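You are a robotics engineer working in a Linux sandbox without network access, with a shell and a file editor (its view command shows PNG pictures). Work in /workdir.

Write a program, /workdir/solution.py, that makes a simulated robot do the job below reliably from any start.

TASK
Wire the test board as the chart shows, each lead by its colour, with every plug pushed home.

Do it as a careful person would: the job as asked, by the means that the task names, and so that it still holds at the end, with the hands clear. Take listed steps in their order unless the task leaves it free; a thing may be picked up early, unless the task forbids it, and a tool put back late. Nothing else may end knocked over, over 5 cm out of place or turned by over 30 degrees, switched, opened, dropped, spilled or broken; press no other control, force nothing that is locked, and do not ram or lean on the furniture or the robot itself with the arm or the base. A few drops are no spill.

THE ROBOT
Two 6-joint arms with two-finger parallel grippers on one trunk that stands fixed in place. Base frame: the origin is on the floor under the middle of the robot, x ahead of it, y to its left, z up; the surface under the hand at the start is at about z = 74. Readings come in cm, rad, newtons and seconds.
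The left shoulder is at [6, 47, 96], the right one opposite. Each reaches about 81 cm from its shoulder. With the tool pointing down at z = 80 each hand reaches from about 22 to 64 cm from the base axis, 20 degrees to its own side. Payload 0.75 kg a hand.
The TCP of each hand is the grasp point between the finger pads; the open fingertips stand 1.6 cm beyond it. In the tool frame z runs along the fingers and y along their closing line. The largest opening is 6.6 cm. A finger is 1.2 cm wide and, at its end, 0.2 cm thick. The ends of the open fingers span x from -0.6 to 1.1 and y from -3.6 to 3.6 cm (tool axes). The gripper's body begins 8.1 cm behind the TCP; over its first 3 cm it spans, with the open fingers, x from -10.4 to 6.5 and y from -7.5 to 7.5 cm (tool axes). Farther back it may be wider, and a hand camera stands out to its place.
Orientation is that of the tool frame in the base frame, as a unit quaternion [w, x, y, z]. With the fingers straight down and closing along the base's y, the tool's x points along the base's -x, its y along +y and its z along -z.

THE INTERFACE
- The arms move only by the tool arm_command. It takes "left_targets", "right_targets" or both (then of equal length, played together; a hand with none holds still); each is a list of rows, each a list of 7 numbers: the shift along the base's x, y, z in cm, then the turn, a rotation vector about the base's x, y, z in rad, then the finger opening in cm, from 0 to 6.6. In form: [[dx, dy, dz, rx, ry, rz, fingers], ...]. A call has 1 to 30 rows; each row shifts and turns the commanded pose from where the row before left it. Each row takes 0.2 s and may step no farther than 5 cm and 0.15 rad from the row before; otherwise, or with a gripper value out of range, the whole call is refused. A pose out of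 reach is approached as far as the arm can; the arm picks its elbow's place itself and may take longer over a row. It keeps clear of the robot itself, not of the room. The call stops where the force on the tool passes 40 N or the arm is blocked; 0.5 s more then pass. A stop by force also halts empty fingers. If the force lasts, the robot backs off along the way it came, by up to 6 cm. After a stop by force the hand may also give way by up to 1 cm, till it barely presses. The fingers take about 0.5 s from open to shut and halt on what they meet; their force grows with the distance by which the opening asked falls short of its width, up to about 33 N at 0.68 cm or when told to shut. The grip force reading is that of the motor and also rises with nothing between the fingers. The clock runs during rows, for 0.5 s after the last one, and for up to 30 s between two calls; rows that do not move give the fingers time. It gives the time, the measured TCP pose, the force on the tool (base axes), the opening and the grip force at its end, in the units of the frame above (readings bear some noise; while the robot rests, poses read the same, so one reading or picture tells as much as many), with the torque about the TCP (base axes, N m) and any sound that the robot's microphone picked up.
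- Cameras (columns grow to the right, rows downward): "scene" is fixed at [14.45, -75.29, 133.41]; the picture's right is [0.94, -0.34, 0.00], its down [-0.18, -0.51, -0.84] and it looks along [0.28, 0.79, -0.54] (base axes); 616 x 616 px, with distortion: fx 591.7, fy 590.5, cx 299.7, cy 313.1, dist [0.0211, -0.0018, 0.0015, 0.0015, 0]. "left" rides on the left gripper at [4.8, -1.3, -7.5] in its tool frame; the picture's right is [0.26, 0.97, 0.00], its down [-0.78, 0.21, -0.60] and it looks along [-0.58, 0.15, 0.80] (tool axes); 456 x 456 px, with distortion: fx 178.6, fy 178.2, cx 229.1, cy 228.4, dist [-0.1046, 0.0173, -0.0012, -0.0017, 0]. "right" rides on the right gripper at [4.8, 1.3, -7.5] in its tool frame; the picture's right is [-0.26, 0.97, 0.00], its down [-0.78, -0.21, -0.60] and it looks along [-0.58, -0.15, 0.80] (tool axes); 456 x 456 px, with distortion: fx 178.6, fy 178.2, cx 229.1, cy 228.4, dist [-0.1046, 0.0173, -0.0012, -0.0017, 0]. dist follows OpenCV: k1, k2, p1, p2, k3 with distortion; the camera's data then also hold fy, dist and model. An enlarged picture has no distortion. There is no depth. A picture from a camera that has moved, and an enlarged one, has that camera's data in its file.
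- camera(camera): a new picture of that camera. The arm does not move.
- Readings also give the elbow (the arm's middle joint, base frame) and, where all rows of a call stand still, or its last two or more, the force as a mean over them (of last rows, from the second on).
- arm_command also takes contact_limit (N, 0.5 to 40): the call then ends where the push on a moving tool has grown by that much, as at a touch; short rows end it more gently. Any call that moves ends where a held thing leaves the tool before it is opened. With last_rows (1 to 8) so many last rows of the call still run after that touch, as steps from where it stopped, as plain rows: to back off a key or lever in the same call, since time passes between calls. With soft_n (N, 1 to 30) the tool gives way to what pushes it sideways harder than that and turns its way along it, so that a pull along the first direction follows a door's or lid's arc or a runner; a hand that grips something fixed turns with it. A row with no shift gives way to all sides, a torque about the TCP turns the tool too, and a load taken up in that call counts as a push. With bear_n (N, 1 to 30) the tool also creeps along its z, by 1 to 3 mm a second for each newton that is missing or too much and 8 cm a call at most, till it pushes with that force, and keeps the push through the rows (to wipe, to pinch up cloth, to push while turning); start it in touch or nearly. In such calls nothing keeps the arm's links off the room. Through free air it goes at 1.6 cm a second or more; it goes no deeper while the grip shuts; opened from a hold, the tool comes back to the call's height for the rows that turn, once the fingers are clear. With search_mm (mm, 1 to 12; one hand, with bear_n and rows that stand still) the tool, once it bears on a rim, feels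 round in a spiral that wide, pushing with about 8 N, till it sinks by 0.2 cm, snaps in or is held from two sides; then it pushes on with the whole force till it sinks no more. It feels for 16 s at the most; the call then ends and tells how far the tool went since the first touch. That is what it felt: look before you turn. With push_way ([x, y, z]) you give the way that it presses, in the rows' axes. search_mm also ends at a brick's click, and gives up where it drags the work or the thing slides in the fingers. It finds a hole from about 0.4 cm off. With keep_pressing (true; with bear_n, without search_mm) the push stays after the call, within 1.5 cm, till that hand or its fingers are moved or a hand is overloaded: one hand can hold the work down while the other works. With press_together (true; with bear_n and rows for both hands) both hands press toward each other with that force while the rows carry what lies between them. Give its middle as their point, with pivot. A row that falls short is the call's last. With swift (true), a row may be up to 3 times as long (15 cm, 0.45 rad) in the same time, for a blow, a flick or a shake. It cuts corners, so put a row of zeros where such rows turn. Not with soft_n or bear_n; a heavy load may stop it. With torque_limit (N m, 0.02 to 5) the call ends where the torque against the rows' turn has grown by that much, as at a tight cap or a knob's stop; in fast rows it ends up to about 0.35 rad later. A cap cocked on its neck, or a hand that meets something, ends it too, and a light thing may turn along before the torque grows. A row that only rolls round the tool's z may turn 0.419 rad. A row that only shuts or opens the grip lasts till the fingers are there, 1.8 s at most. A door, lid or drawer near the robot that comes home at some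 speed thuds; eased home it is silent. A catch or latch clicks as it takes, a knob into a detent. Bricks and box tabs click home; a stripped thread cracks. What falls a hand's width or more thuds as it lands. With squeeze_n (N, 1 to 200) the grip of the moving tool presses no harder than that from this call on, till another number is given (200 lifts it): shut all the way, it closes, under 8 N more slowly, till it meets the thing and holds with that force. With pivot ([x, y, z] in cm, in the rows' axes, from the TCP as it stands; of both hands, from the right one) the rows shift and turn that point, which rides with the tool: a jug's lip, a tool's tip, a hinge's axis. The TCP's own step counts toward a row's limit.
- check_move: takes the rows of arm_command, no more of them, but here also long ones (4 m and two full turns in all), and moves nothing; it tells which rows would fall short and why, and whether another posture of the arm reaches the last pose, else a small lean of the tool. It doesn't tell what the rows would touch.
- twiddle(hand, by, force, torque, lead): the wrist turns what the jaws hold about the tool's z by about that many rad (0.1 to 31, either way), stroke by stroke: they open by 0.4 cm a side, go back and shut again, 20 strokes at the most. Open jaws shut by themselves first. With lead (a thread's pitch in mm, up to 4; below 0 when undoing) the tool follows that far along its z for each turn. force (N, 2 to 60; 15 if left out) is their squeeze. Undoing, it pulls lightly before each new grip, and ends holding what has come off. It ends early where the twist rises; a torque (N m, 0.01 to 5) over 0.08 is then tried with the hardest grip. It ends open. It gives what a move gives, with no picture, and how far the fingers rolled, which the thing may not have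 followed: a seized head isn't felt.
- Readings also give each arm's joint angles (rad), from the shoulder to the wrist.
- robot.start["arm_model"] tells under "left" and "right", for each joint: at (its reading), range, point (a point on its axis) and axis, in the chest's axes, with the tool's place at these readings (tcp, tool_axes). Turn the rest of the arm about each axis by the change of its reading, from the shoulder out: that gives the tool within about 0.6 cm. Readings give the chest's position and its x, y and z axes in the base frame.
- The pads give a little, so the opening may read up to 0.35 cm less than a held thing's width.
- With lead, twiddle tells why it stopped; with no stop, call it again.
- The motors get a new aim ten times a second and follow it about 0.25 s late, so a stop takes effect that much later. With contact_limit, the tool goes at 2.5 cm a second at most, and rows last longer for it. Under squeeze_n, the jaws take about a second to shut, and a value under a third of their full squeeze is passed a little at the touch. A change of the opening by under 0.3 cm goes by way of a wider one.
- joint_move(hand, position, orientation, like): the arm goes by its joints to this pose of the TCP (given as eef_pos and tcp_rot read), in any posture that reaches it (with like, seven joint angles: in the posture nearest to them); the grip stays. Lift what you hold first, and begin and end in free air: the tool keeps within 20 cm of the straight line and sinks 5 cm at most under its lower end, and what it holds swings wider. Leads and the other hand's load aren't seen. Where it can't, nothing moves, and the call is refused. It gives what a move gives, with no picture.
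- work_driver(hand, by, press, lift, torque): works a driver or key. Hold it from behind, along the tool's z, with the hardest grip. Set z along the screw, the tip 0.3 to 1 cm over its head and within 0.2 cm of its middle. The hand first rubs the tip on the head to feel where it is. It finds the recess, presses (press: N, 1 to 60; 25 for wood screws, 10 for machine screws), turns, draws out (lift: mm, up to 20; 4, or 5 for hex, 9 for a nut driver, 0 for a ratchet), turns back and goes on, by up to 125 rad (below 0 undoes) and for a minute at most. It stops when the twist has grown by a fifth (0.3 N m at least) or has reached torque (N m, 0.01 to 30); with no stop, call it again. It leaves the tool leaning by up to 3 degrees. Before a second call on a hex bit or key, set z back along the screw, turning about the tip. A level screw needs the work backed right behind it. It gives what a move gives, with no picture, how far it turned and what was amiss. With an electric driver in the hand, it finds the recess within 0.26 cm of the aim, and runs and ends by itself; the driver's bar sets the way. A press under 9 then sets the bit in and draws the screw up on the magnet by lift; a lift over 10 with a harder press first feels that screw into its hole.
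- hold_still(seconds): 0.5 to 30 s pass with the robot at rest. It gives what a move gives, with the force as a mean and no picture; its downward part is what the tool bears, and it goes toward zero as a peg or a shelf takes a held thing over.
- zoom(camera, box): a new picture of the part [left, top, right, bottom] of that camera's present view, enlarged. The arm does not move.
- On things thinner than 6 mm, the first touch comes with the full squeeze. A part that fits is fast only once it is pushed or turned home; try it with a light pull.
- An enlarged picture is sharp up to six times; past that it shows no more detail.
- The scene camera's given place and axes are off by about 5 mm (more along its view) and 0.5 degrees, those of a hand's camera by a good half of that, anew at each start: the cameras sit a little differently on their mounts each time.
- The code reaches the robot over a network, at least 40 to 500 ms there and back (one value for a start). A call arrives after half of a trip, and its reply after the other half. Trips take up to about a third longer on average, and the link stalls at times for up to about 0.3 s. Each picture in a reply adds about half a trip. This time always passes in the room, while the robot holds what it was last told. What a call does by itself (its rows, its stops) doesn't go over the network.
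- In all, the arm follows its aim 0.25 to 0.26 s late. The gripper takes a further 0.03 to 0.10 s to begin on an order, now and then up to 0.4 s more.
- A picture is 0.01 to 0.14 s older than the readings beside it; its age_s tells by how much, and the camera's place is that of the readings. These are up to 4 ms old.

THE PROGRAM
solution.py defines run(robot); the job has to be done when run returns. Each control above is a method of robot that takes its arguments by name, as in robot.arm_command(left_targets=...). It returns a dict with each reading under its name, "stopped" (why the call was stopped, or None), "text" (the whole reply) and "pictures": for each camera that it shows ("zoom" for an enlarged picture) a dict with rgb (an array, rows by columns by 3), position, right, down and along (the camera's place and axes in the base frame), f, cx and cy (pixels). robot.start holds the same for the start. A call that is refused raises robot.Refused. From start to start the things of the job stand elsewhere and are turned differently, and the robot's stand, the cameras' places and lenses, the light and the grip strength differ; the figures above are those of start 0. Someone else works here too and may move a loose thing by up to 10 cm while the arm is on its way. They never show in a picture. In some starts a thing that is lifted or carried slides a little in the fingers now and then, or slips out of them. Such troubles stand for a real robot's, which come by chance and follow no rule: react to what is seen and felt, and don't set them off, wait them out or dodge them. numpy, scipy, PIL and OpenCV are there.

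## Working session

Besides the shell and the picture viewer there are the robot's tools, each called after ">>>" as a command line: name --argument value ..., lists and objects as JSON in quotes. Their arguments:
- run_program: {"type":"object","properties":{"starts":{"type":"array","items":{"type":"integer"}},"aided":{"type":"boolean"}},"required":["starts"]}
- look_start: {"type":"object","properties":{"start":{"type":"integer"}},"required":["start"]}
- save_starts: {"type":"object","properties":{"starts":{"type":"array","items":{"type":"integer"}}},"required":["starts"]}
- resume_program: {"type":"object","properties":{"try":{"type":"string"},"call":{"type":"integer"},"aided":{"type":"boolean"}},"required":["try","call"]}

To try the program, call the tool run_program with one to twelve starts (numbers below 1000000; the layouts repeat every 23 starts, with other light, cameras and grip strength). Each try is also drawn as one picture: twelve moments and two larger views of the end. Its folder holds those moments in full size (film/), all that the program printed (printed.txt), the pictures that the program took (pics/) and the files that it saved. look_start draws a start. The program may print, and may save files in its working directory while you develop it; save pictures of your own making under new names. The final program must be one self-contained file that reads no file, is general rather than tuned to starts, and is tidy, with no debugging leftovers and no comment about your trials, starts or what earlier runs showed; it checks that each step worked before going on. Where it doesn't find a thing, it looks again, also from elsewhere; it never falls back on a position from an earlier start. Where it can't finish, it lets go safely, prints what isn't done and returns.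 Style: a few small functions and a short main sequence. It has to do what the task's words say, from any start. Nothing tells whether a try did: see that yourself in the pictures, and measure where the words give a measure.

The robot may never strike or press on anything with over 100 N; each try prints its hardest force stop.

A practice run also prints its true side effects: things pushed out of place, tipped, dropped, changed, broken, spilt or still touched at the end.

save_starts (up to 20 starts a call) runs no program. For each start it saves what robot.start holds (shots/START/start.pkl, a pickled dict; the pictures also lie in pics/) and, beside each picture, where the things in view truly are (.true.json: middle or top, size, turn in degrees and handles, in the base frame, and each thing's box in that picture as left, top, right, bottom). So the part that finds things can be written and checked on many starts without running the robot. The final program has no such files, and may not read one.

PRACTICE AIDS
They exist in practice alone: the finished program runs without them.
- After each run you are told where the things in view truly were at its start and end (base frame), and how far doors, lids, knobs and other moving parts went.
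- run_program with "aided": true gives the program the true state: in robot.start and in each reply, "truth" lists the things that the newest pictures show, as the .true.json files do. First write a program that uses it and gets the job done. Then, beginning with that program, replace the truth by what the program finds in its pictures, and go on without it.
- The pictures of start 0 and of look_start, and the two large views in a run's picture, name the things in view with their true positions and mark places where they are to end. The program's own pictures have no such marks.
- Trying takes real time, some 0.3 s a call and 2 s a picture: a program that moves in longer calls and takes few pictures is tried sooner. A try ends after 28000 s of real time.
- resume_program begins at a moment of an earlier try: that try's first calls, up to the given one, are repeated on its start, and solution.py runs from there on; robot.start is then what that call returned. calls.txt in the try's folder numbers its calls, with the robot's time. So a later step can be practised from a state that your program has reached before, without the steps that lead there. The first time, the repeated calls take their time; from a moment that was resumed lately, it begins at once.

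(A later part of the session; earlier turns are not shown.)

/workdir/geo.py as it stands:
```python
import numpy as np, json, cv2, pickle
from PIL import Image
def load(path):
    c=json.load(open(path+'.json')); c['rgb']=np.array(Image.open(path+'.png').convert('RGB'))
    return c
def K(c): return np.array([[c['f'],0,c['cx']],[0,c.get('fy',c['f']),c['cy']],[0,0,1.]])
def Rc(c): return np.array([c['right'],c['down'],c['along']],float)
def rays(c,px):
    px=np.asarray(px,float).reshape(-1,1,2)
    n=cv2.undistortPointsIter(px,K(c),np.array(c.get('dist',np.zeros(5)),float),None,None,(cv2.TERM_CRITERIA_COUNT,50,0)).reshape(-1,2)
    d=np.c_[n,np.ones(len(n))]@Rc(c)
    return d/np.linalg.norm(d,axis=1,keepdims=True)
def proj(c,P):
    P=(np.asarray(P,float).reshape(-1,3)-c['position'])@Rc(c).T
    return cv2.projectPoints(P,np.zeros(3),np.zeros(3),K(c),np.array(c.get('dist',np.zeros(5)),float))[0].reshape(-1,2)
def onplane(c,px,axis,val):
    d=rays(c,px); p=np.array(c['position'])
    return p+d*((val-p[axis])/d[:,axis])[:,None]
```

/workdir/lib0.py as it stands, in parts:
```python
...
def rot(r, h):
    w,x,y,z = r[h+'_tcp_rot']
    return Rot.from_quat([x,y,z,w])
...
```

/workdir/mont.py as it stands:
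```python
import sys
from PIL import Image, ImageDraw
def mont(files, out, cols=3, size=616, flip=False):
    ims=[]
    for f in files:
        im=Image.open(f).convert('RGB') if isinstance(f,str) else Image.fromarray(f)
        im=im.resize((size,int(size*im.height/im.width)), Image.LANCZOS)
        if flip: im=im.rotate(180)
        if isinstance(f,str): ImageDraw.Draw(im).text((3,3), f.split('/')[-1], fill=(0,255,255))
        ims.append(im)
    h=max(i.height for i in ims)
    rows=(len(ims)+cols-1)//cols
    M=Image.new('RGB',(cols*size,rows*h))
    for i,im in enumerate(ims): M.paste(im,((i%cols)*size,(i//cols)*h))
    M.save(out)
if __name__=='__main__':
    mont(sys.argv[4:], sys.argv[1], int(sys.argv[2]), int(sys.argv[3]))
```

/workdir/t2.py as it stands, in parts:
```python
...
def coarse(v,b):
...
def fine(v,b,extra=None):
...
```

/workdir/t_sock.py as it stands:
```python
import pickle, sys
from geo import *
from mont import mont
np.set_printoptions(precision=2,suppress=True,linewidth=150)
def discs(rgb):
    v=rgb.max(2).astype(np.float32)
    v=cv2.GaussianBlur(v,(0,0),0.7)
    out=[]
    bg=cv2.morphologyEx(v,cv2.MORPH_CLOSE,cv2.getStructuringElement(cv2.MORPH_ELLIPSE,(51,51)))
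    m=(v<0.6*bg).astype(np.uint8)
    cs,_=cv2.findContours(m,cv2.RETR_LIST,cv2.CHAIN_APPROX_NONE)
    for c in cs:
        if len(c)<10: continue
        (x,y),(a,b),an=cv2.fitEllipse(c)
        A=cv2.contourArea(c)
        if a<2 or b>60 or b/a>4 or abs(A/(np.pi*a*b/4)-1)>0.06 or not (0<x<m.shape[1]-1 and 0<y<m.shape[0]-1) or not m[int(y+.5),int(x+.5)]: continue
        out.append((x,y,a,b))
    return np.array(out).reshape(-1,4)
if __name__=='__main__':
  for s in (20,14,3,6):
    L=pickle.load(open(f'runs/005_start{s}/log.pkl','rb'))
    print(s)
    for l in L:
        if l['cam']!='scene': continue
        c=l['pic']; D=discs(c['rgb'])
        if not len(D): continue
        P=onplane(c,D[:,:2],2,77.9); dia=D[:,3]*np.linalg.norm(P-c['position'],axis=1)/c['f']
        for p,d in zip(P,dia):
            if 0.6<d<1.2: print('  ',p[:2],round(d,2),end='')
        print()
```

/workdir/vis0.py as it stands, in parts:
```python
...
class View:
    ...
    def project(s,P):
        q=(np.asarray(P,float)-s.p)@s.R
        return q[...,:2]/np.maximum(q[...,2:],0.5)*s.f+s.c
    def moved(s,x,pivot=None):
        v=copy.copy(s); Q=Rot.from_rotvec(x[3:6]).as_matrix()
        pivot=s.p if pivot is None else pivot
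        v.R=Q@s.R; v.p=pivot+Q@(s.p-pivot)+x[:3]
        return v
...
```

```bash
cd /workdir && cat > t3.py <<'EOF'
from t2 import *
for s,b in ((14,[53.35,-2.95,78.2]),):
    b=np.array(b)
    L=pickle.load(open(f'runs/006_start{s}/log.pkl','rb'))
    for i,l in enumerate(L[26:]):
        v0=View(l['pic']); v,n=coarse(v0,b)
        if n<2: print(i,n); continue
        v,m,res,sd=fine(v,b)
        Q=v.R@v0.R.T; tcp=np.array(l['r']['left_eef_pos'])
        s2=b+[0,2.5,0]
        print(i,n,l['cmd']['left'][0],tcp,np.array(l['r']['left_wrist_force']),'sock shift',v0.p+Q.T@(s2-v.p)-s2,'rot',np.degrees(Rot.from_matrix(Q).as_rotvec()))
EOF
python3 t3.py
```

```text
0 4 [47.  3. 86.] [46.95  3.51 86.08] [-6.7 10.2  2. ] sock shift [-0.73 -2.44  1.13] rot [3.58 4.23 1.42]
1 4 [47.    3.   86.45] [46.98  3.4  86.21] [-6.4 11.2  0.2] sock shift [-0.72 -2.43  1.12] rot [3.52 4.99 1.46]
2 4 [47.   3.  86.9] [46.94  3.44 86.29] [-4.4  8.5  0.4] sock shift [-0.7  -2.43  1.15] rot [3.53 4.63 1.47]
3 4 [47.    3.   87.35] [46.86  3.45 86.35] [-4.5  7.  -0.7] sock shift [-0.68 -2.4   1.15] rot [3.53 5.23 1.45]
4 4 [47.   3.  86.9] [46.89  3.41 86.4 ] [-0.8  1.   0.4] sock shift [-0.69 -2.43  1.15] rot [3.45 4.74 1.44]
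5 4 [47.    3.   86.45] [46.96  3.27 86.45] [ 1.  -1.6  1. ] sock shift [-0.72 -2.42  1.14] rot [3.49 5.11 1.45]
6 4 [47.  3. 86.] [47.03  3.16 86.5 ] [ 1.3 -1.4  2.8] sock shift [-0.73 -2.42  1.11] rot [3.56 5.16 1.52]
7 4 [47.    3.   85.55] [47.02  3.12 86.1 ] [ 1.6 -2.5  4. ] sock shift [-0.73 -2.41  1.1 ] rot [3.51 4.62 1.48]
8 4 [47.   3.  85.1] [47.    3.17 85.52] [-0.6 -0.1  2.2] sock shift [-0.78 -2.4   1.09] rot [3.54 4.51 1.49]
9 4 [47.    3.   84.65] [47.04  3.11 85.08] [ 1.1 -2.3  2.9] sock shift [-0.78 -2.36  1.09] rot [3.56 5.34 1.5 ]
10 4 [47.   3.  85.1] [46.99  3.16 85.  ] [-0.1  0.6  0.5] sock shift [-0.77 -2.39  1.1 ] rot [3.51 5.   1.47]
11 4 [47.    3.   85.55] [46.9   3.28 84.94] [ 0.5 -1.2  0.4] sock shift [-0.76 -2.36  1.11] rot [3.59 5.45 1.49]
12 4 [47.  3. 86.] [46.82  3.39 84.87] [-1.8  3.3 -2. ] sock shift [-0.76 -2.34  1.15] rot [3.56 5.62 1.46]
13 4 [47.   3.3 86. ] [46.72  3.55 84.72] [ 6.7 -9.4 -1.9] sock shift [-0.74 -2.35  1.14] rot [3.53 5.66 1.4 ]
14 4 [47.   3.6 86. ] [46.65  3.76 84.37] [  6.5 -10.9  -2.1] sock shift [-0.66 -2.35  1.07] rot [3.1  0.2  1.23]
15 3 [47.   3.9 86. ] [46.65  4.17 84.03] [  8.  -12.5  -2.8] sock shift [-0.86 -2.3   1.18] rot [ 3.54 -0.24  1.81]
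16 3 [47.   3.6 86. ] [46.65  4.18 84.06] [-1.8  1.5 -3.2] sock shift [-0.85 -2.31  1.15] rot [ 3.45 -0.04  1.72]
17 3 [47.   3.3 86. ] [46.78  3.96 84.46] [-2.5  4.5 -2.4] sock shift [-0.83 -2.32  1.18] rot [3.71 4.18 1.66]
18 4 [47.  3. 86.] [46.83  3.57 84.93] [-4.4  7.1 -1.2] sock shift [-0.75 -2.37  1.11] rot [3.47 3.66 1.41]
19 4 [47.   2.7 86. ] [46.85  3.16 85.44] [-5.6  8.2  0.2] sock shift [-0.72 -2.37  1.1 ] rot [3.52 4.78 1.48]
20 4 [47.   2.4 86. ] [46.92  2.8  86.  ] [-6.7 11.7  0.5] sock shift [-0.71 -2.42  1.08] rot [3.56 4.84 1.51]
21 4 [47.   2.1 86. ] [46.92  2.43 86.07] [-6.4 11.5  0.4] sock shift [-0.69 -2.41  1.09] rot [3.53 5.12 1.46]
22 4 [47.   2.4 86. ] [46.91  2.42 86.01] [ 2.7 -4.   1.4] sock shift [-0.69 -2.4   1.1 ] rot [3.54 5.19 1.48]
23 4 [47.   2.7 86. ] [46.74  2.66 85.48] [ 3.9 -7.4  0.9] sock shift [-0.7  -2.38  1.1 ] rot [3.53 5.34 1.43]
24 4 [47.  3. 86.] [46.68  3.02 85.  ] [ 4.9 -9.1 -1.3] sock shift [-0.73 -2.35  1.09] rot [3.53 5.49 1.44]
25 4 [47.3  3.  86. ] [46.92  3.23 85.01] [ 0.2 -2.7 -1.1] sock shift [-0.72 -2.35  1.11] rot [3.51 5.15 1.44]
26 4 [47.6  3.  86. ] [47.12  3.33 85.09] [-4.6  6.7 -1.4] sock shift [-0.73 -2.33  1.11] rot [3.54 5.19 1.49]
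27 4 [47.9  3.  86. ] [47.5   3.24 85.51] [-5.6  8.5  0.4] sock shift [-0.73 -2.35  1.13] rot [3.55 4.78 1.53]
28 4 [47.6  3.  86. ] [47.52  3.23 85.51] [ 2.8 -5.4  0.7] sock shift [-0.72 -2.36  1.1 ] rot [3.48 3.55 1.49]
29 4 [47.3  3.  86. ] [47.34  3.31 85.26] [ 5.2 -7.4  0.1] sock shift [-0.71 -2.35  1.12] rot [3.54 4.7  1.5 ]
30 4 [47.  3. 86.] [47.01  3.35 84.94] [ 5.9 -9.2 -0.6] sock shift [-0.73 -2.34  1.1 ] rot [3.52 4.5  1.43]
31 4 [46.7  3.  86. ] [46.63  3.38 84.61] [ 6.6 -8.8 -0.8] sock shift [-0.75 -2.35  1.12] rot [3.56 5.49 1.45]
32 3 [46.4  3.  86. ] [46.27  3.44 84.31] [  7.6 -10.9  -2.2] sock shift [-0.76 -2.35  1.16] rot [3.41 0.23 1.5 ]
33 3 [46.1  3.  86. ] [46.    3.48 84.08] [  7.7 -11.5  -4. ] sock shift [-0.81 -2.33  1.14] rot [ 3.56 -0.42  1.71]
34 3 [46.4  3.  86. ] [46.    3.49 84.1 ] [ 0.4 -0.9 -4. ] sock shift [-0.78 -2.33  1.15] rot [ 3.52 -0.5   1.64]
35 3 [46.7  3.  86. ] [46.17  3.56 84.19] [-2.4  3.2 -2.1] sock shift [-0.75 -2.32  1.15] rot [ 3.45 -0.19  1.57]
36 4 [47.  3. 86.] [46.52  3.48 84.58] [-4.   4.7 -1.4] sock shift [-0.77 -2.34  1.12] rot [3.52 5.81 1.39]
```

```bash
cd /workdir && cat > kin0.py <<'EOF'
import numpy as np
from scipy.spatial.transform import Rotation as Rot
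J6=[0,1,3,4,5,6]
def chain(model,q):
    """joint points, axes, tcp, tool axes (chest frame)"""
    R=np.eye(3); t=np.zeros(3); pts=[];axs=[]
    for k,j in enumerate(J6):
        p=R@model['point'][j]+t; a=R@model['axis'][j]; a/=np.linalg.norm(a)
        pts.append(p); axs.append(a)
        Q=Rot.from_rotvec(a*(q[k]-model['at'][j])).as_matrix()
        R=Q@R; t=Q@(t-p)+p
    tcp=R@model['tcp']+t
    pts=np.array(pts);axs=np.array(axs)
    J=np.vstack([np.cross(axs,tcp-pts).T,axs.T])
    return tcp+[0,0,96],R@np.array(model['tool_axes']).T,J,pts+[0,0,96]
EOF
cat > t4.py <<'EOF'
import pickle
from kin0 import *
from lib0 import rot
np.set_printoptions(precision=2,suppress=True,linewidth=170)
for s in (14,):
    L=pickle.load(open(f'runs/006_start{s}/log.pkl','rb')); M=pickle.load(open(f'runs/006_start{s}/start.pkl','rb'))['arm_model']['left']
    prev=None
    for i,l in enumerate(L):
        r=l['r']; q=np.array(r['left_joint angles'])[J6]
        p,R,J,_=chain(M,q)
        pc,Rc=l['cmd']['left']
        e=np.r_[pc-r['left_eef_pos'],(Rc*rot(r,'left').inv()).as_rotvec()]
        dq=np.linalg.solve(J,e)
        if i<14 or i>25: print(i,'fk',p-r['left_eef_pos'],'cmd-q mrad',np.round(dq*1000).astype(int),'moved',None if prev is None else np.round((q-prev)*1000).astype(int))
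        prev=q
EOF
python3 t4.py
```

```text
0 fk [-0.04 -0.01 -0.05] cmd-q mrad [ 10  20  -7  17  19 -22] moved None
1 fk [0.01 0.01 0.01] cmd-q mrad [ -2 -19  -5   2   5   2] moved [ -112  -215    33  1477   134 -1307]
2 fk [ 0.   -0.01  0.  ] cmd-q mrad [  9  14 -19 -20   8  18] moved [ 126  225 -248 -222 -251  -20]
3 fk [-0.05 -0.03  0.02] cmd-q mrad [  7  19 -27   1  22   8] moved [ 214   75 -286   67  583  110]
4 fk [-0.02  0.02 -0.03] cmd-q mrad [  5 -11   3 -57  -3  60] moved [-489 -344  641   64 -576 -551]
5 fk [-0.02  0.   -0.08] cmd-q mrad [  8  20 -16  -4  10  16] moved [ 498  158 -154 -618  455 1190]
6 fk [-0.    0.04  0.01] cmd-q mrad [ -3  19 -37  11  22 -10] moved [ -26  420 -885  733  306 -707]
7 fk [-0.   -0.01 -0.02] cmd-q mrad [ -2 -16   1  -3   1   6] moved [ -96 -494  901 -511 -470  400]
8 fk [-0.01 -0.02 -0.01] cmd-q mrad [  9  16 -24  -1  15   5] moved [  47  280 -388 -138  -64  -68]
9 fk [-0.04 -0.03 -0.01] cmd-q mrad [  4  14 -19  12   9   7] moved [199   7 -31  51 452 466]
10 fk [ 0.04  0.05 -0.07] cmd-q mrad [ -4 -26   3   3  -9   1] moved [ -30  -49  155  -13 -142   87]
11 fk [ 0.02  0.   -0.02] cmd-q mrad [  0 -23  -4   1   3  -5] moved [-169  -21   74 -466 -404  -54]
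12 fk [-0.01  0.02 -0.03] cmd-q mrad [ -1 -15   4  -5   7  12] moved [-279 -259  199 1006  209 -932]
13 fk [-0.03 -0.03  0.04] cmd-q mrad [ -1  17  -8 -16  -8  19] moved [ -63    0    3  -86 -248  204]
26 fk [-0.02 -0.02  0.01] cmd-q mrad [  4  19 -37  18  20 -14] moved [  399   562 -1172  1851   492 -1398]
27 fk [ 0.01 -0.01  0.04] cmd-q mrad [  3   9 -29  16  18 -13] moved [  0   3 -13   9  10 -11]
28 fk [ 0.02 -0.    0.05] cmd-q mrad [  3   1 -25  14  14  -9] moved [  0   0  -5   7   9 -10]
29 fk [-0.03  0.03 -0.01] cmd-q mrad [  2  -5 -25  13  15 -10] moved [ 2  0 -2  5  9 -9]
30 fk [-0.05  0.04 -0.02] cmd-q mrad [  2   3 -22   9  10  -7] moved [ 0  0 -1  0  0  4]
31 fk [-0.01  0.02  0.01] cmd-q mrad [  1  10 -20  11  10  -8] moved [ 0  0  0 -7 -9 10]
32 fk [-0.02  0.02 -0.09] cmd-q mrad [  1  16 -16  10   8  -8] moved [ 0  2  0 -5 -7 11]
33 fk [ 0.01  0.01 -0.01] cmd-q mrad [  1  17 -16   9   9  -7] moved [ 0  5  3 -7 -9 10]
34 fk [-0.01 -0.   -0.03] cmd-q mrad [  1  15 -17   9   8  -8] moved [ 0  9  4 -5 -7  9]
35 fk [-0.    0.    0.01] cmd-q mrad [  1  15 -16  11  11  -8] moved [ 0  8  0 -7 -7  9]
36 fk [ 0.03 -0.02  0.06] cmd-q mrad [  1   6 -19  16  15 -14] moved [ 0  0  1  0  0 -4]
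37 fk [ 0.04 -0.05  0.04] cmd-q mrad [  1   0 -24  17  18 -17] moved [ 0  0  0  7  5 -9]
38 fk [0.02 0.   0.03] cmd-q mrad [  0  -8 -26  18  18 -17] moved [  0   0   0   7   9 -10]
39 fk [ 0.03 -0.01 -0.02] cmd-q mrad [ -3 -16 -14  11   8  -9] moved [0 0 6 0 0 0]
40 fk [-0.06 -0.03 -0.04] cmd-q mrad [ -4 -24 -10   9   9  -6] moved [ 0  0 12 -2 -5  2]
41 fk [-0.01  0.   -0.  ] cmd-q mrad [ -3 -30  -9   8   7  -3] moved [-5 -3 16 -5 -7  3]
42 fk [-0.01 -0.01 -0.03] cmd-q mrad [  1 -22 -25  12  15  -7] moved [0 0 0 0 0 0]
43 fk [ 0.04 -0.03  0.08] cmd-q mrad [  3 -13 -28  14  15 -11] moved [  0  -2 -13   3   5  -2]
44 fk [0.04 0.03 0.05] cmd-q mrad [  3  -3 -31  16  18 -13] moved [  3   0 -14   2   7  -3]
45 fk [ 0.    0.05 -0.01] cmd-q mrad [  2   6 -32  15  18 -15] moved [  4   0 -15   5   7  -4]
46 fk [ 0.04 -0.02  0.06] cmd-q mrad [  2  16 -33  17  18 -14] moved [  3   0 -20   4   9  -5]
47 fk [ 0.    0.01 -0.08] cmd-q mrad [  1  15 -29  15  15 -13] moved [  4  11 -19   5   9  -5]
48 fk [ 0.01  0.02 -0.02] cmd-q mrad [ -2   5 -13  11   9  -8] moved [0 0 0 0 0 0]
49 fk [-0.    0.02  0.  ] cmd-q mrad [ -5  -5 -10   9   7  -6] moved [ 0  0 16 -3 -7  3]
50 fk [-0.03 -0.01 -0.01] cmd-q mrad [ -5 -13  -9   8   7  -7] moved [-2  0 16 -4 -7  4]
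51 fk [ 0.02  0.05 -0.05] cmd-q mrad [ -4  -8 -20  12   8 -12] moved [-7  0  1  0 -2 -2]
52 fk [-0.02 -0.   -0.05] cmd-q mrad [ -5  -1 -31  18  12 -17] moved [-3  0 -3  2  0 -9]
53 fk [ 0.02 -0.01  0.03] cmd-q mrad [ -4   6 -29  14  12 -11] moved [ -6  -2 -12   3  -2 -10]
54 fk [-0.01  0.06 -0.09] cmd-q mrad [  1  -1 -17  10  11  -8] moved [0 2 0 0 2 7]
55 fk [-0.02  0.06 -0.07] cmd-q mrad [  3  -7 -13   9  10  -6] moved [ 2  0  7 -1  0  5]
56 fk [-0.01  0.02 -0.04] cmd-q mrad [  3 -13 -12  10  11  -6] moved [ 5  0 10 -4 -2 11]
57 fk [-0.02  0.02 -0.05] cmd-q mrad [  2 -19 -11   9  10  -7] moved [ 6  0 11 -3  0  8]
58 fk [ 0.01  0.01 -0.05] cmd-q mrad [  2 -24 -12   6  10  -5] moved [ 5  0 10 -4  0  9]
59 fk [-0.04 -0.01 -0.09] cmd-q mrad [  3 -29  -9   6   9  -3] moved [ 5  0  9 -3  0  7]
60 fk [-0.06  0.01 -0.06] cmd-q mrad [ -2 -24 -19  12   8 -11] moved [ 0 -2  2  0  0 -2]
61 fk [-0.03 -0.08 -0.01] cmd-q mrad [ -4 -18 -27  13   8 -14] moved [-3  0 -4  0 -2 -7]
62 fk [-0.01 -0.03 -0.  ] cmd-q mrad [ -4 -10 -30  15  12 -12] moved [ -6  -2 -10   5   0 -10]
```

```bash
cd /workdir && cat > t5.py <<'EOF'
import pickle, sys
from t2 import *
from kin0 import *
from lib0 import rot
BOX=[(30,3.38),(18.5,3.38),(0,9.9),(-18.5,3.38),(-30,3.38)]
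def outline(v,b):
    P=[];N=[]
    for y,w in BOX:
        sg=-1 if y==0 else 1
        t=np.arange(-w+.6,w-.5,0.35)
        P+=[np.c_[0*t,y+t,0*t-3.64]]; N+=[np.tile([0,0,-sg],(len(t),1))]
        z=np.arange(-3,3.6,0.3)
        for s in(-1,1):
            if s*(b[1]+y+s*w-v.p[1])>-1:
                P+=[np.c_[0*z+0.15,0*z+y+s*w,z]]; N+=[np.tile([0,s*sg,0],(len(z),1))]
    return np.vstack(P),np.vstack(N).astype(float)
def locate(pic,b):
    v0=View(pic); v,n=coarse(v0,b)
    if n<2: return None
    best=None
    S=b+np.array([0,v.p[1]-b[1],0])
    for a in (-3,0,3):
        w=v.moved(np.r_[0,0,0,0,np.radians(a),0],S)
        o=fine(w,b,outline(v,b))
        if best is None or o[1]/(o[2]+0.2)>best[1]/(best[2]+0.2): best=o
    return best
if __name__=='__main__':
  for s,b in ((14,[53.35,-2.95,78.2]),(3,[54.7,-2.53,78.2])):
    b=np.array(b)
    L=pickle.load(open(f'runs/006_start{s}/log.pkl','rb')); M=pickle.load(open(f'runs/006_start{s}/start.pkl','rb'))['arm_model']['left']
    A=[];Y=[]
    for i,l in enumerate(L[:27]):
        o=locate(l['pic'],b)
        if o is None: continue
        v,m,res,sd=o; v0=View(l['pic'])
        Q=v.R@v0.R.T; tcp=np.array(l['r']['left_eef_pos'])
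        e=np.r_[v.p+Q@(tcp-v0.p)-tcp,Rot.from_matrix(Q).as_rotvec()]
        q=np.array(l['r']['left_joint angles'])[J6]; _,R,J,_=chain(M,q)
        print(i,m,round(res,2),tcp,q[3:],'d',e[:3],np.degrees(e[3:]),'sd',round(np.degrees(sd[4]),2),'dq',np.degrees(np.linalg.solve(J,e)))
        A.append((J,R)); Y.append(e)
    pickle.dump((A,Y),open(f'cal{s}.pkl','wb'))
EOF
python3 t5.py
```

```text
0 208 0.29 [46.66 14.45 85.54] [-1.98  0.44  2.5 ] d [1.91 1.47 0.26] [ 1.76 -2.31  2.4 ] sd 0.18 dq [-1.86  0.88 -1.15  0.76  2.36 -2.4 ]
2 266 0.23 [44.99  9.82 85.9 ] [-0.73  0.32  1.18] d [ 1.11  1.87 -0.94] [3.52 1.41 1.17] sd 0.16 dq [-2.02  0.94 -0.95  5.23  2.77 -7.14]
3 261 0.22 [40.4   6.11 88.67] [-0.66  0.91  1.29] d [ 0.7   1.66 -0.51] [3.71 1.53 1.44] sd 0.19 dq [-1.4   0.71 -0.78  1.36  3.36 -2.89]
5 236 0.29 [39.02 14.9  88.08] [-1.22  0.79  1.93] d [ 1.06  1.84 -0.21] [ 3.51 -1.32  2.33] sd 0.3 dq [-1.35  0.8   0.18 -0.96  3.03 -0.59]
6 211 0.2 [42.5   1.35 86.78] [-0.48  1.09  1.22] d [ 0.49  1.6  -0.55] [3.48 2.5  0.8 ] sd 0.28 dq [-1.38  0.84 -1.2   1.61  3.79 -3.09]
7 230 0.28 [40.21 16.6  88.35] [-0.99  0.62  1.62] d [ 0.9   1.67 -0.48] [ 3.88 -0.22  2.35] sd 0.25 dq [-1.13  1.15 -0.68 -0.04  3.5  -1.27]
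8 229 0.24 [45.33  4.73 88.12] [-1.13  0.56  1.55] d [ 1.4   1.96 -0.52] [3.29 0.11 2.38] sd 0.12 dq [-1.73  0.54 -0.43  1.84  2.52 -3.4 ]
9 266 0.27 [38.83  5.66 89.4 ] [-1.08  1.01  2.02] d [ 0.97  1.65 -0.25] [ 3.64 -0.04  2.63] sd 0.24 dq [-1.25  0.76 -0.6   0.79  3.19 -2.26]
10 253 0.28 [37.92  7.82 86.78] [-1.09  0.87  2.1 ] d [ 1.05  1.69 -0.26] [ 3.68 -0.57  2.48] sd 0.35 dq [-1.22  0.8  -0.43  0.46  3.26 -1.88]
11 227 0.26 [43.54  6.22 87.45] [-1.56  0.46  2.05] d [ 1.87  1.78 -0.19] [ 2.45 -1.45  2.56] sd 0.15 dq [-1.95  0.66 -0.46  0.55  2.18 -2.27]
13 159 0.26 [45.68 23.27 88.37] [-0.64  0.42  1.32] d [-0.3   1.54 -1.3 ] [ 3.5  -2.32  1.43] sd 0.19 dq [  0.66   0.5    3.19 -14.06  -0.22  13.3 ]
14 214 0.23 [38.83 23.53 88.64] [-0.37  0.36  0.87] d [ 0.41  1.59 -1.1 ] [2.94 1.81 0.16] sd 0.42 dq [-2.1   1.3  -0.23  1.72  1.79 -4.12]
16 286 0.28 [43.53  3.41 86.35] [-1.04  0.78  1.83] d [ 1.08  1.87 -0.46] [3.52 0.07 2.31] sd 0.17 dq [-1.35  0.57 -0.25  0.75  2.88 -2.24]
17 188 0.25 [43.63 24.17 88.49] [-0.69  0.29  1.24] d [ 0.57  1.87 -1.04] [2.88 0.96 0.46] sd 0.25 dq [-2.22  1.03  0.2   0.49  0.89 -3.1 ]
19 190 0.26 [38.94 19.87 86.74] [-1.09  0.51  1.86] d [ 0.94  1.75 -0.52] [ 3.79 -1.23  2.1 ] sd 0.35 dq [-1.03  1.19 -0.01 -2.57  3.26  1.18]
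20 235 0.25 [45.15 16.72 88.77] [-0.7   0.42  1.25] d [ 0.78  1.63 -0.72] [3.73 2.08 1.6 ] sd 0.24 dq [-1.59  1.16 -1.71  4.31  4.05 -5.82]
21 251 0.27 [39.8   3.59 86.02] [-0.68  0.65  1.33] d [ 1.01  1.77 -0.57] [3.82 1.43 1.41] sd 0.3 dq [-1.69  0.57 -0.89  2.77  3.45 -4.37]
22 132 0.13 [44.88 27.11 88.32] [-1.47  0.51  1.92] d [ 1.    1.92 -0.36] [ 2.8  -2.55  1.79] sd 0.39 dq [-1.57  1.32  0.86 -7.01  2.72  5.34]
23 252 0.28 [42.25 19.6  85.03] [-1.94  0.11  2.4 ] d [ 1.97  1.44 -0.04] [ 2.05 -2.85  1.99] sd 0.31 dq [-1.82  1.15 -0.88 -2.72  2.99  0.73]
24 236 0.3 [44.76 14.63 86.17] [-1.63  0.44  2.33] d [ 1.6   1.68 -0.07] [ 2.79 -2.1   2.45] sd 0.19 dq [-1.53  0.95 -0.6  -0.33  3.1  -1.42]
25 243 0.27 [41.58 26.96 85.44] [-2.64  0.37  2.84] d [2.02 0.84 0.42] [ 0.34 -4.11  0.6 ] sd 0.3 dq [-2.4   1.8  -0.95 -4.74  4.21  2.03]
26 183 0.29 [46.95  3.51 86.08] [-0.79  0.87  1.44] d [ 0.7   1.69 -0.66] [3.82 1.3  2.14] sd 0.14 dq [-1.09  1.1  -1.34  1.26  3.89 -2.61]
0 87 0.37 [46.61 14.11 85.58] [-1.99  0.44  2.5 ] d [-0.34 -1.21  1.27] [ 0.9  -8.56 12.39] sd 0.35 dq [ 8.47  3.   -3.09 17.84 19.06 -6.8 ]
2 268 0.25 [44.95  9.58 86.08] [-0.72  0.33  1.17] d [ 2.78  2.98 -0.47] [-0.43  3.58  6.22] sd 0.17 dq [-4.87  0.74 -1.74 10.86  1.78 -8.14]
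3 111 0.3 [40.39  5.88 88.84] [-0.66  0.91  1.28] d [-1.93  2.55 -1.46] [-8.48 -4.23 -5.47] sd 0.49 dq [ -0.29  -9.93  22.32  -9.24 -20.56  11.59]
5 85 0.41 [39.04 14.74 88.17] [-1.23  0.78  1.94] d [ 1.87 -0.85 -1.66] [-10.47  -2.7  -13.13] sd 0.61 dq [ -5.26  -2.22   9.91 -22.84 -20.39  16.97]
6 104 0.19 [42.6   1.3  86.96] [-0.48  1.1   1.21] d [ 1.88 -1.36 -0.7 ] [-3.81  4.73  0.12] sd 0.38 dq [-2.96  4.23 -8.12  7.68  0.64 -6.03]
7 194 0.3 [40.38 16.57 88.43] [-0.98  0.62  1.59] d [ 2.11  2.8  -0.51] [0.16 2.08 7.44] sd 0.38 dq [-4.26  0.96 -1.42  4.3   2.18 -1.26]
8 102 0.26 [45.34  4.47 88.34] [-1.13  0.56  1.54] d [ 0.35  0.95 -0.33] [-7.24 -3.5  -0.21] sd 0.39 dq [ -1.38  -2.03   7.79 -18.65  -7.59  21.94]
9 231 0.28 [38.82  5.54 89.37] [-1.09  1.    2.01] d [ 2.22  3.11 -0.55] [0.23 2.96 7.11] sd 0.26 dq [-4.   -0.14 -0.31  4.58  1.83 -1.22]
10 140 0.3 [37.95  7.78 86.87] [-1.1   0.86  2.1 ] d [ 3.12 -1.13 -0.38] [-1.21  3.89  5.23] sd 0.38 dq [-3.78  4.54 -9.92  9.06  1.36 -7.71]
11 85 0.48 [43.63  6.19 87.83] [-1.55  0.46  2.04] d [ 0.09 -1.48 -0.91] [-9.25 -9.5  -6.88] sd 0.46 dq [ -0.35   1.93   7.53 -52.35  -3.93  50.62]
13 155 0.27 [45.73 23.3  88.59] [-0.63  0.42  1.31] d [ 1.25  2.68 -1.  ] [-1.23  0.07  5.9 ] sd 0.16 dq [-3.43  0.8   1.3  -3.64 -1.48  6.57]
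16 243 0.3 [43.48  3.35 86.48] [-1.04  0.78  1.83] d [ 2.61  3.28 -0.38] [-0.21  3.7   6.71] sd 0.23 dq [-4.41 -0.31 -0.65  6.23  1.39 -3.04]
17 195 0.26 [43.61 24.25 88.47] [-0.68  0.28  1.23] d [ 1.36  2.89 -1.46] [-1.4  -1.81  5.76] sd 0.23 dq [ -3.58   1.29   3.01 -17.03  -4.14  19.32]
20 220 0.26 [45.19 16.69 88.8 ] [-0.71  0.42  1.26] d [ 2.24  2.75 -0.41] [-0.33  3.91  6.41] sd 0.22 dq [-4.68  1.15 -2.69 10.18  2.88 -7.43]
21 131 0.41 [39.76  3.54 86.07] [-0.68  0.64  1.33] d [ 2.94 -1.27  0.13] [-1.25  6.07  2.44] sd 0.44 dq [ -4.03   4.32 -10.55  15.69   3.53 -14.45]
23 87 0.36 [42.25 19.5  85.07] [-2.07  0.1   2.52] d [ 2.87 -4.43 -0.44] [-8.7 -8.  -4.8] sd 0.6 dq [   0.13    7.34   -3.25 -162.39    3.86  160.56]
24 97 0.36 [44.82 14.47 86.25] [-1.63  0.43  2.33] d [-1.08 -1.96  1.01] [ 2.59 -7.05 13.71] sd 0.36 dq [10.29  3.73 -5.17 13.18 21.44 -0.25]
25 51 0.26 [41.44 26.91 85.61] [-2.66  0.36  2.85] d [ 0.07 -3.99 -0.05] [ -5.4  -11.66   1.83] sd 0.67 dq [ 9.33  6.66  1.69  0.19 22.06  9.01]
26 117 0.28 [46.98  3.35 86.16] [-0.79  0.86  1.44] d [ 2.54 -1.82 -0.69] [-1.74  5.29  4.44] sd 0.17 dq [ -2.23   7.44 -15.25  11.64   6.23  -8.94]
```

```bash
cd /workdir && cat > t6.py <<'EOF'
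import pickle, json
from geo import *
np.set_printoptions(precision=2,suppress=True,linewidth=170)
import collections
S=collections.defaultdict(list)
for s in range(40):
    d=pickle.load(open(f'shots/{s}/start.pkl','rb'))
    for cam in ('left','right','scene'):
        im=d['pictures'][cam]['rgb'].astype(float)
        T=[t for t in json.load(open(f'shots/{s}/pics/000_{cam}.true.json'))['things'] if 'plug' in t['name']]
        for t in T:
            l,tp,r,b=t['box']
            if l<8 or tp<8 or r>im.shape[1]-8 or b>im.shape[0]-8: continue
            c=im[(tp+b)//2,(l+r)//2]
            ring=im[tp-8:b+8,l-8:r+8].reshape(-1,3); w=np.median(ring,0)
            if c.max()<45 or w.max()<60: continue
            lc=np.log(c+8); lw=np.log(w+8)
            S[t['name']].append([lc[0]-lc[1]-(lw[0]-lw[1]),lc[2]-lc[1]-(lw[2]-lw[1]),lc[1]-lw[1]])
            S['wood'].append([lw[0]-lw[1],lw[2]-lw[1],lw[1]])
for k,v in S.items(): print(k,len(v),np.percentile(v,[10,30,50,70,90],axis=0).T.tolist().__repr__()[:0],*np.percentile(v,[3,20,50,80,97],axis=0).T)
EOF
python3 t6.py
```

```text
Traceback (most recent call last):
  File "/workdir/t6.py", line 12, in <module>
    l,tp,r,b=t['box']
             ~^^^^^^^
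KeyError: 'box'
```

```bash
cd /workdir && sed -i "s/if 'plug' in t\['name'\]\]/if 'plug' in t['name'] and 'box' in t]/" t6.py && python3 t6.py; python3 -c "
import pickle
from mont import mont
ims=[pickle.load(open(f'shots/{s}/start.pkl','rb'))['pictures'][c]['rgb'][:300] for s in range(0,40,2) for c in (['left','right'][(s//2)%2],)]
mont(ims,'pics/m.png',5,360)"
```

```text
green plug 216  [-1.15 -1.06 -0.99 -0.89 -0.67] [-0.41 -0.32 -0.28 -0.23 -0.11] [-0.31  0.04  0.18  0.25  0.34]
wood 831  [0.03 0.12 0.17 0.21 0.27] [-0.43 -0.37 -0.32 -0.26 -0.19] [4.38 4.62 4.76 4.87 4.99]
purple plug 203  [0.12 0.25 0.3  0.33 0.39] [0.74 0.94 0.99 1.04 1.08] [-1.06 -0.74 -0.55 -0.46 -0.09]
orange plug 223  [0.33 0.41 0.43 0.46 0.51] [-1.   -0.89 -0.79 -0.65 -0.38] [-0.55 -0.23 -0.06  0.04  0.15]
white plug 189  [-0.18 -0.15 -0.14 -0.13 -0.11] [0.21 0.23 0.25 0.27 0.3 ] [0.25 0.51 0.64 0.7  0.81]
```

View /workdir/pics/m.png

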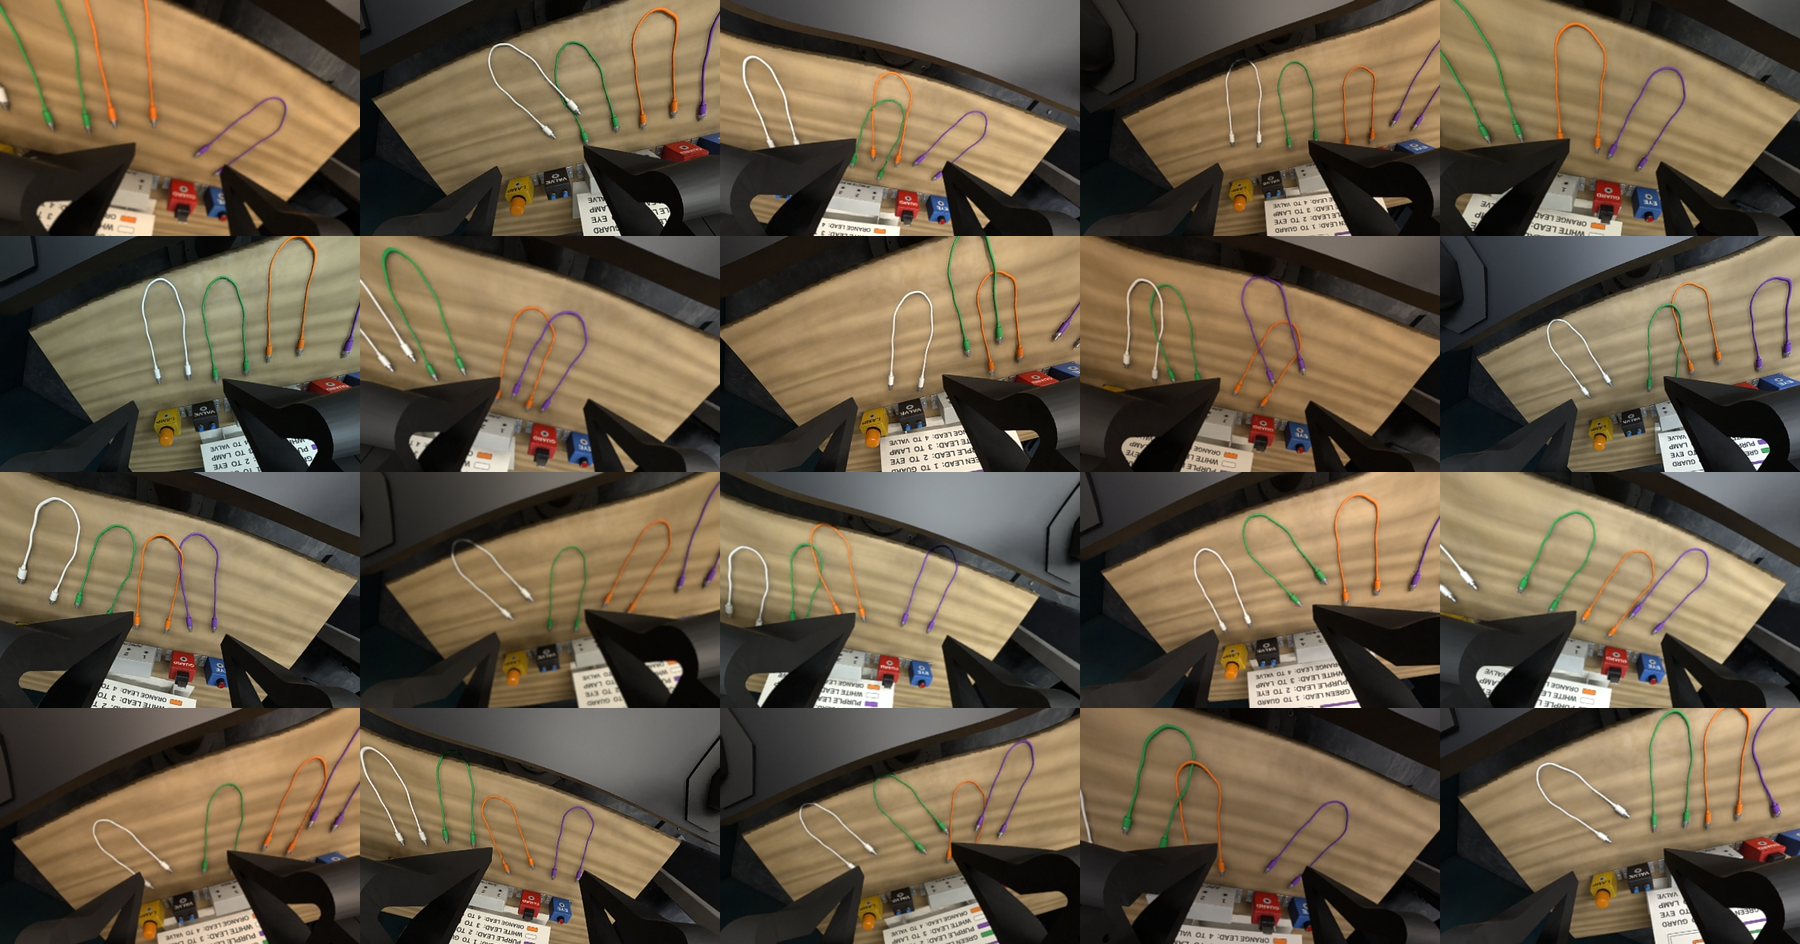

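```bash
cd /workdir && cat > plug0.py <<'EOF'
from vis0 import *
TINT={'green':(-1.0,-0.28),'purple':(0.3,1.0),'orange':(0.43,-0.8),'white':(-0.14,0.25)}
def tints(v):
    """soft class maps"""
    l=np.log(cv2.GaussianBlur(v.rgb.astype(np.float32),(0,0),0.6)+8)
    c=np.dstack([l[...,0]-l[...,1],l[...,2]-l[...,1]])
    woody=(np.abs(c[...,0]-0.18)<0.22)&(np.abs(c[...,1]+0.38)<0.22)&(l[...,1]>3.9)
    w=np.median(c[woody],axis=0); b=np.median(l[...,1][woody])
    c=c-w; out={}
    for k,t in TINT.items():
        t=np.array(t); n=np.linalg.norm(t)
        a=c@t/n**2; o=np.abs(c@[t[1],-t[0]])/n
        m=np.clip((a-0.3)/0.3,0,1)*np.clip((0.45*np.maximum(a*n,0.45)-o)/0.08,0,1)
        if k=='white':
            m*=np.clip((2.1-a)/0.4,0,1)*np.clip((l[...,1]-b+1.2)/0.3,0,1); out['grey']=m.astype(np.float32)
            m=m*np.clip((l[...,1]-b+0.35)/0.4,0,1)
        out[k]=m.astype(np.float32)
    return out
RES=0.125
def ortho(v,img,x0,x1,y0,y1,z=74.7):
    X,Y=np.meshgrid(np.arange(x0,x1,RES),np.arange(y0,y1,RES),indexing='ij')
    u=v.project(np.dstack([X,Y,0*X+z])).astype(np.float32)
    return cv2.remap(img,u[...,0],u[...,1],cv2.INTER_LINEAR)
def kernels(a):
    t=np.arange(-28,29)*RES; X,Y=np.meshgrid(t,t,indexing='ij')
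    s=X*np.cos(a)+Y*np.sin(a); r=np.abs(Y*np.cos(a)-X*np.sin(a))
    def box(s0,s1,r0,r1):
        k=np.clip((s-s0)/RES+.5,0,1)*np.clip((s1-s)/RES+.5,0,1)*np.clip((r-r0)/RES+.5,0,1)*np.clip((r1-r)/RES+.5,0,1)
        return (k/k.sum()).astype(np.float32)
    return box(-1.15,1.15,-1,0.65),box(1.4,2.6,-1,0.35),box(-3.2,-1.4,-1,0.2),box(-2.6,2.0,0.95,1.4)
def find_plugs(v,colour,x0,x1,y0,y1,maps=None):
    maps=maps or tints(v)
    C=ortho(v,maps[colour],x0,x1,y0,y1); G=ortho(v,maps['grey'],x0,x1,y0,y1)
    W=ortho(v,maps['white'],x0,x1,y0,y1)
    best=np.full(C.shape,-9,np.float32); ang=np.zeros(C.shape)
    for a in np.radians(np.arange(-180,180,6)):
        body,head,tail,flank=kernels(a)
        sc=cv2.filter2D(C,-1,body+0.4*tail-0.5*flank-0.25*head,borderType=cv2.BORDER_CONSTANT)+cv2.filter2D(G,-1,0.4*head,borderType=cv2.BORDER_CONSTANT)
        up=sc>best; best[up]=sc[up]; ang[up]=a
    out=[]
    for _ in range(3):
        i,j=np.unravel_index(best.argmax(),best.shape)
        if best[i,j]<0.9: break
        out.append((x0+i*RES,y0+j*RES,ang[i,j],best[i,j]))
        cv2.circle(best,(int(j),int(i)),int(3/RES),-9,-1)
    return np.array(out).reshape(-1,4)
EOF
cat > t7.py <<'EOF'
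from t5 import *
from plug0 import *
import json
def truth(s):
    T={}
    for c in ['scene','left','right']:
        for t in json.load(open(f'shots/{s}/pics/000_{c}.true.json'))['things']:
            if 'plug' in t['name']: T[tuple(t['centre'])]=t
    return list(T.values())
for s,b,idx in ((14,[53.35,-2.95,78.2],(3,9,10,7,16)),(3,[54.7,-2.53,78.2],(2,7,9,16,20))):
    b=np.array(b); T=truth(s)
    L=pickle.load(open(f'runs/006_start{s}/log.pkl','rb'))
    for i in idx:
        v=locate(L[i]['pic'],b)[0]; maps=tints(v)
        for col in TINT:
            for p in find_plugs(v,col,30,52,-25,40,maps):
                t=min((t for t in T if col in t['name']),key=lambda t:np.linalg.norm(p[:2]-t['centre'][:2]))
                print(s,i,col,p[:2]-t['centre'][:2],round(np.degrees(p[2])-t['yaw']-90),round(p[3],2))
EOF
python3 t7.py
```

```text
14 3 green [-0.38  0.02] -4 1.75
14 3 green [-0.38  0.03] 2 1.72
14 3 purple [-0.58  0.12] 1 1.65
14 3 purple [-0.67 -0.43] 19 1.25
14 3 orange [-0.33  0.15] -2 1.73
14 3 orange [-0.35 -0.12] -2 1.58
14 3 orange [-3.2  -0.85] -170 0.97
14 9 purple [-0.55  0.32] 7 1.45
14 9 purple [-0.45  0.25] 1 1.4
14 9 orange [-0.2   0.15] -2 1.74
14 9 orange [-0.23 -0.12] -2 1.62
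14 9 orange [-3.08 -0.73] -170 0.96
14 10 green [-0.25  0.15] -4 1.41
14 10 purple [-0.58  0.12] 7 1.6
14 10 purple [-0.55  0.32] 13 1.52
14 10 purple [-4.05  1.2 ] 187 1.07
14 10 orange [-0.2   0.15] -2 1.73
14 10 orange [-0.23  0.  ] -2 1.48
14 10 orange [-3.2  -0.23] -194 1.0
14 7 purple [-0.58  0.12] 1 1.77
14 7 purple [-0.55  0.07] 7 1.69
14 7 purple [-3.3   1.32] 175 0.97
14 7 orange [-0.58  0.4 ] -2 1.7
14 7 orange [-0.35  0.  ] -8 1.51
14 7 orange [-3.58 -0.35] -176 1.01
14 16 orange [-0.33  0.15] -2 1.74
14 16 orange [-0.35 -0.12] -2 1.64
3 2 orange [0.95 0.75] -5 1.52
3 2 orange [0.95 0.5 ] 1 1.34
3 7 purple [0.88 0.27] 5 1.77
3 7 purple [0.92 0.25] -1 1.75
3 7 purple [-2.12  0.15] 173 0.91
3 7 orange [0.83 0.5 ] 1 1.65
3 7 orange [1.08 1.25] -17 1.04
3 9 purple [0.92 0.25] 5 1.72
3 9 purple [0.88 0.4 ] 17 1.44
3 9 purple [-2.08  0.12] 173 0.93
3 9 orange [0.95 0.25] 1 1.75
3 9 orange [1.08 0.62] -5 1.51
3 16 orange [1.08 0.5 ] 1 1.63
3 16 orange [1.08 0.62] -5 1.43
3 20 purple [0.92 0.38] -1 1.66
```

```bash
cd /workdir && cat > t8.py <<'EOF'
import pickle, numpy as np
from scipy.optimize import least_squares
np.set_printoptions(precision=2,suppress=True,linewidth=170)
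for s,good in ((14,None),(3,[1,5,7,10,11,12,13])):
    A,Y=pickle.load(open(f'cal{s}.pkl','rb'))
    if good: A=[A[i] for i in good]; Y=[Y[i] for i in good]
    W=np.array([.15,.15,.15,.004,.012,.004])
    def res(x):
        return np.concatenate([(J@x[:6]+np.r_[x[6:8],0,0,0,0]+np.r_[R@x[8:11],R@x[11:14]]-y)/W for (J,R),y in zip(A,Y)]+[x[:6]/0.1,x[6:8]/1,x[8:11]/0.3,x[11:]/0.005])
    r=least_squares(res,np.zeros(14),loss='soft_l1'); x=r.x
    print(s,np.degrees(x[:6]),x[6:11],np.degrees(x[11:]))
    E=r.fun[:len(A)*6].reshape(-1,6)*W; E[:,3:]=np.degrees(E[:,3:]); print(E)
EOF
python3 t8.py; python3 - <<'EOF'
import pickle,sys
sys.path.insert(0,'/workdir')
from vis0 import *
from lib0 import rot
from mont import mont
ims=[]
for s in (20,14,3,6):
  L=pickle.load(open(f'/workdir/runs/005_start{s}/log.pkl','rb'))
  for i in (5,):
    l=L[i]; v=View(l['pic']); h=l['cam']; R=rot(l['r'],h).as_matrix(); p=np.array(l['r'][h+'_eef_pos'])
    print(s,(v.p-p)@R, (v.R.T@R)[2])
    im=v.rgb.copy()
    for P in ([.6,3.3,1.6],[-.6,3.3,1.6],[.6,-3.3,1.6],[-.6,-3.3,1.6],[0,3.3,0],[0,-3.3,0]):
        cv2.circle(im,tuple(int(a+.5) for a in v.project(p+R@P)),2,(0,255,0),-1)
    ims.append(np.ascontiguousarray(im[300:][::-1,::-1]))
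mont(ims,'/workdir/pics/m.png',2,912)
EOF
```

```text
14 [-0.48  0.06  0.22  1.01  3.68 -1.85] [ 1.07 -0.34  0.36  0.48 -0.07] [ 0.09 -0.16  0.  ]
[[-0.07 -0.04 -0.12  0.02 -0.57 -0.16]
 [-0.06 -0.06  0.01  0.13 -0.64  0.36]
 [-0.02  0.14 -0.02  0.05 -0.2  -0.1 ]
 [ 0.1  -0.01  0.1  -0.02  0.52  0.01]
 [-0.11  0.05 -0.02  0.1  -0.4  -0.09]
 [ 0.06  0.19  0.07 -0.2   0.33 -0.37]
 [ 0.08 -0.06 -0.03  0.05 -0.5   0.1 ]
 [ 0.02  0.11 -0.09 -0.02 -0.11 -0.1 ]
 [ 0.04  0.06 -0.04 -0.05  0.05 -0.14]
 [ 0.02 -0.1  -0.02  0.03 -0.51  0.13]
 [ 0.58  0.05  0.44 -0.13  4.18 -0.17]
 [-0.18 -0.1   0.18  0.24  0.45  0.36]
 [ 0.03 -0.03 -0.06  0.05 -0.1   0.07]
 [-0.09 -0.22  0.13  0.57  0.57  0.91]
 [ 0.07  0.04  0.13 -0.15  0.88 -0.14]
 [-0.12  0.11 -0.15 -0.18 -0.77 -0.16]
 [-0.03  0.06 -0.16 -0.02 -0.66 -0.  ]
 [ 0.07 -0.09  0.3   0.47  1.6   0.53]
 [-0.03 -0.1  -0.03 -0.21 -0.03  0.01]
 [ 0.01 -0.07 -0.07 -0.15  0.04  0.01]
 [-0.11 -0.03  0.09  0.05  0.46  0.35]
 [ 0.04  0.13  0.01 -0.17 -0.09 -0.34]]
3 [-2.94 -0.6  -0.13  5.04  2.79 -1.18] [ 0.74 -0.39  0.08  0.68  0.4 ] [0.27 0.11 0.  ]
[[-0.08 -0.18  0.02  0.08 -0.77  0.2 ]
 [-0.14  0.17  0.07 -0.32  0.38 -0.56]
 [ 0.08  0.08 -0.08 -0.01  0.05 -0.29]
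 [ 0.07  0.06  0.4   0.24  2.83  0.34]
 [ 0.02 -0.09 -0.19  0.09 -0.78 -0.03]
 [ 0.27 -0.16  0.91  0.63  4.34  0.75]
 [-0.28  0.09 -0.13 -0.33 -0.99 -0.08]]
20 [ 4.75 -1.12 -7.51] [-0.58  0.15  0.8 ]
14 [ 4.73 -1.22 -7.47] [-0.58  0.15  0.8 ]
3 [ 4.82 -1.14 -7.55] [-0.58  0.15  0.8 ]
6 [ 4.73 -1.26 -7.51] [-0.58  0.15  0.8 ]
```

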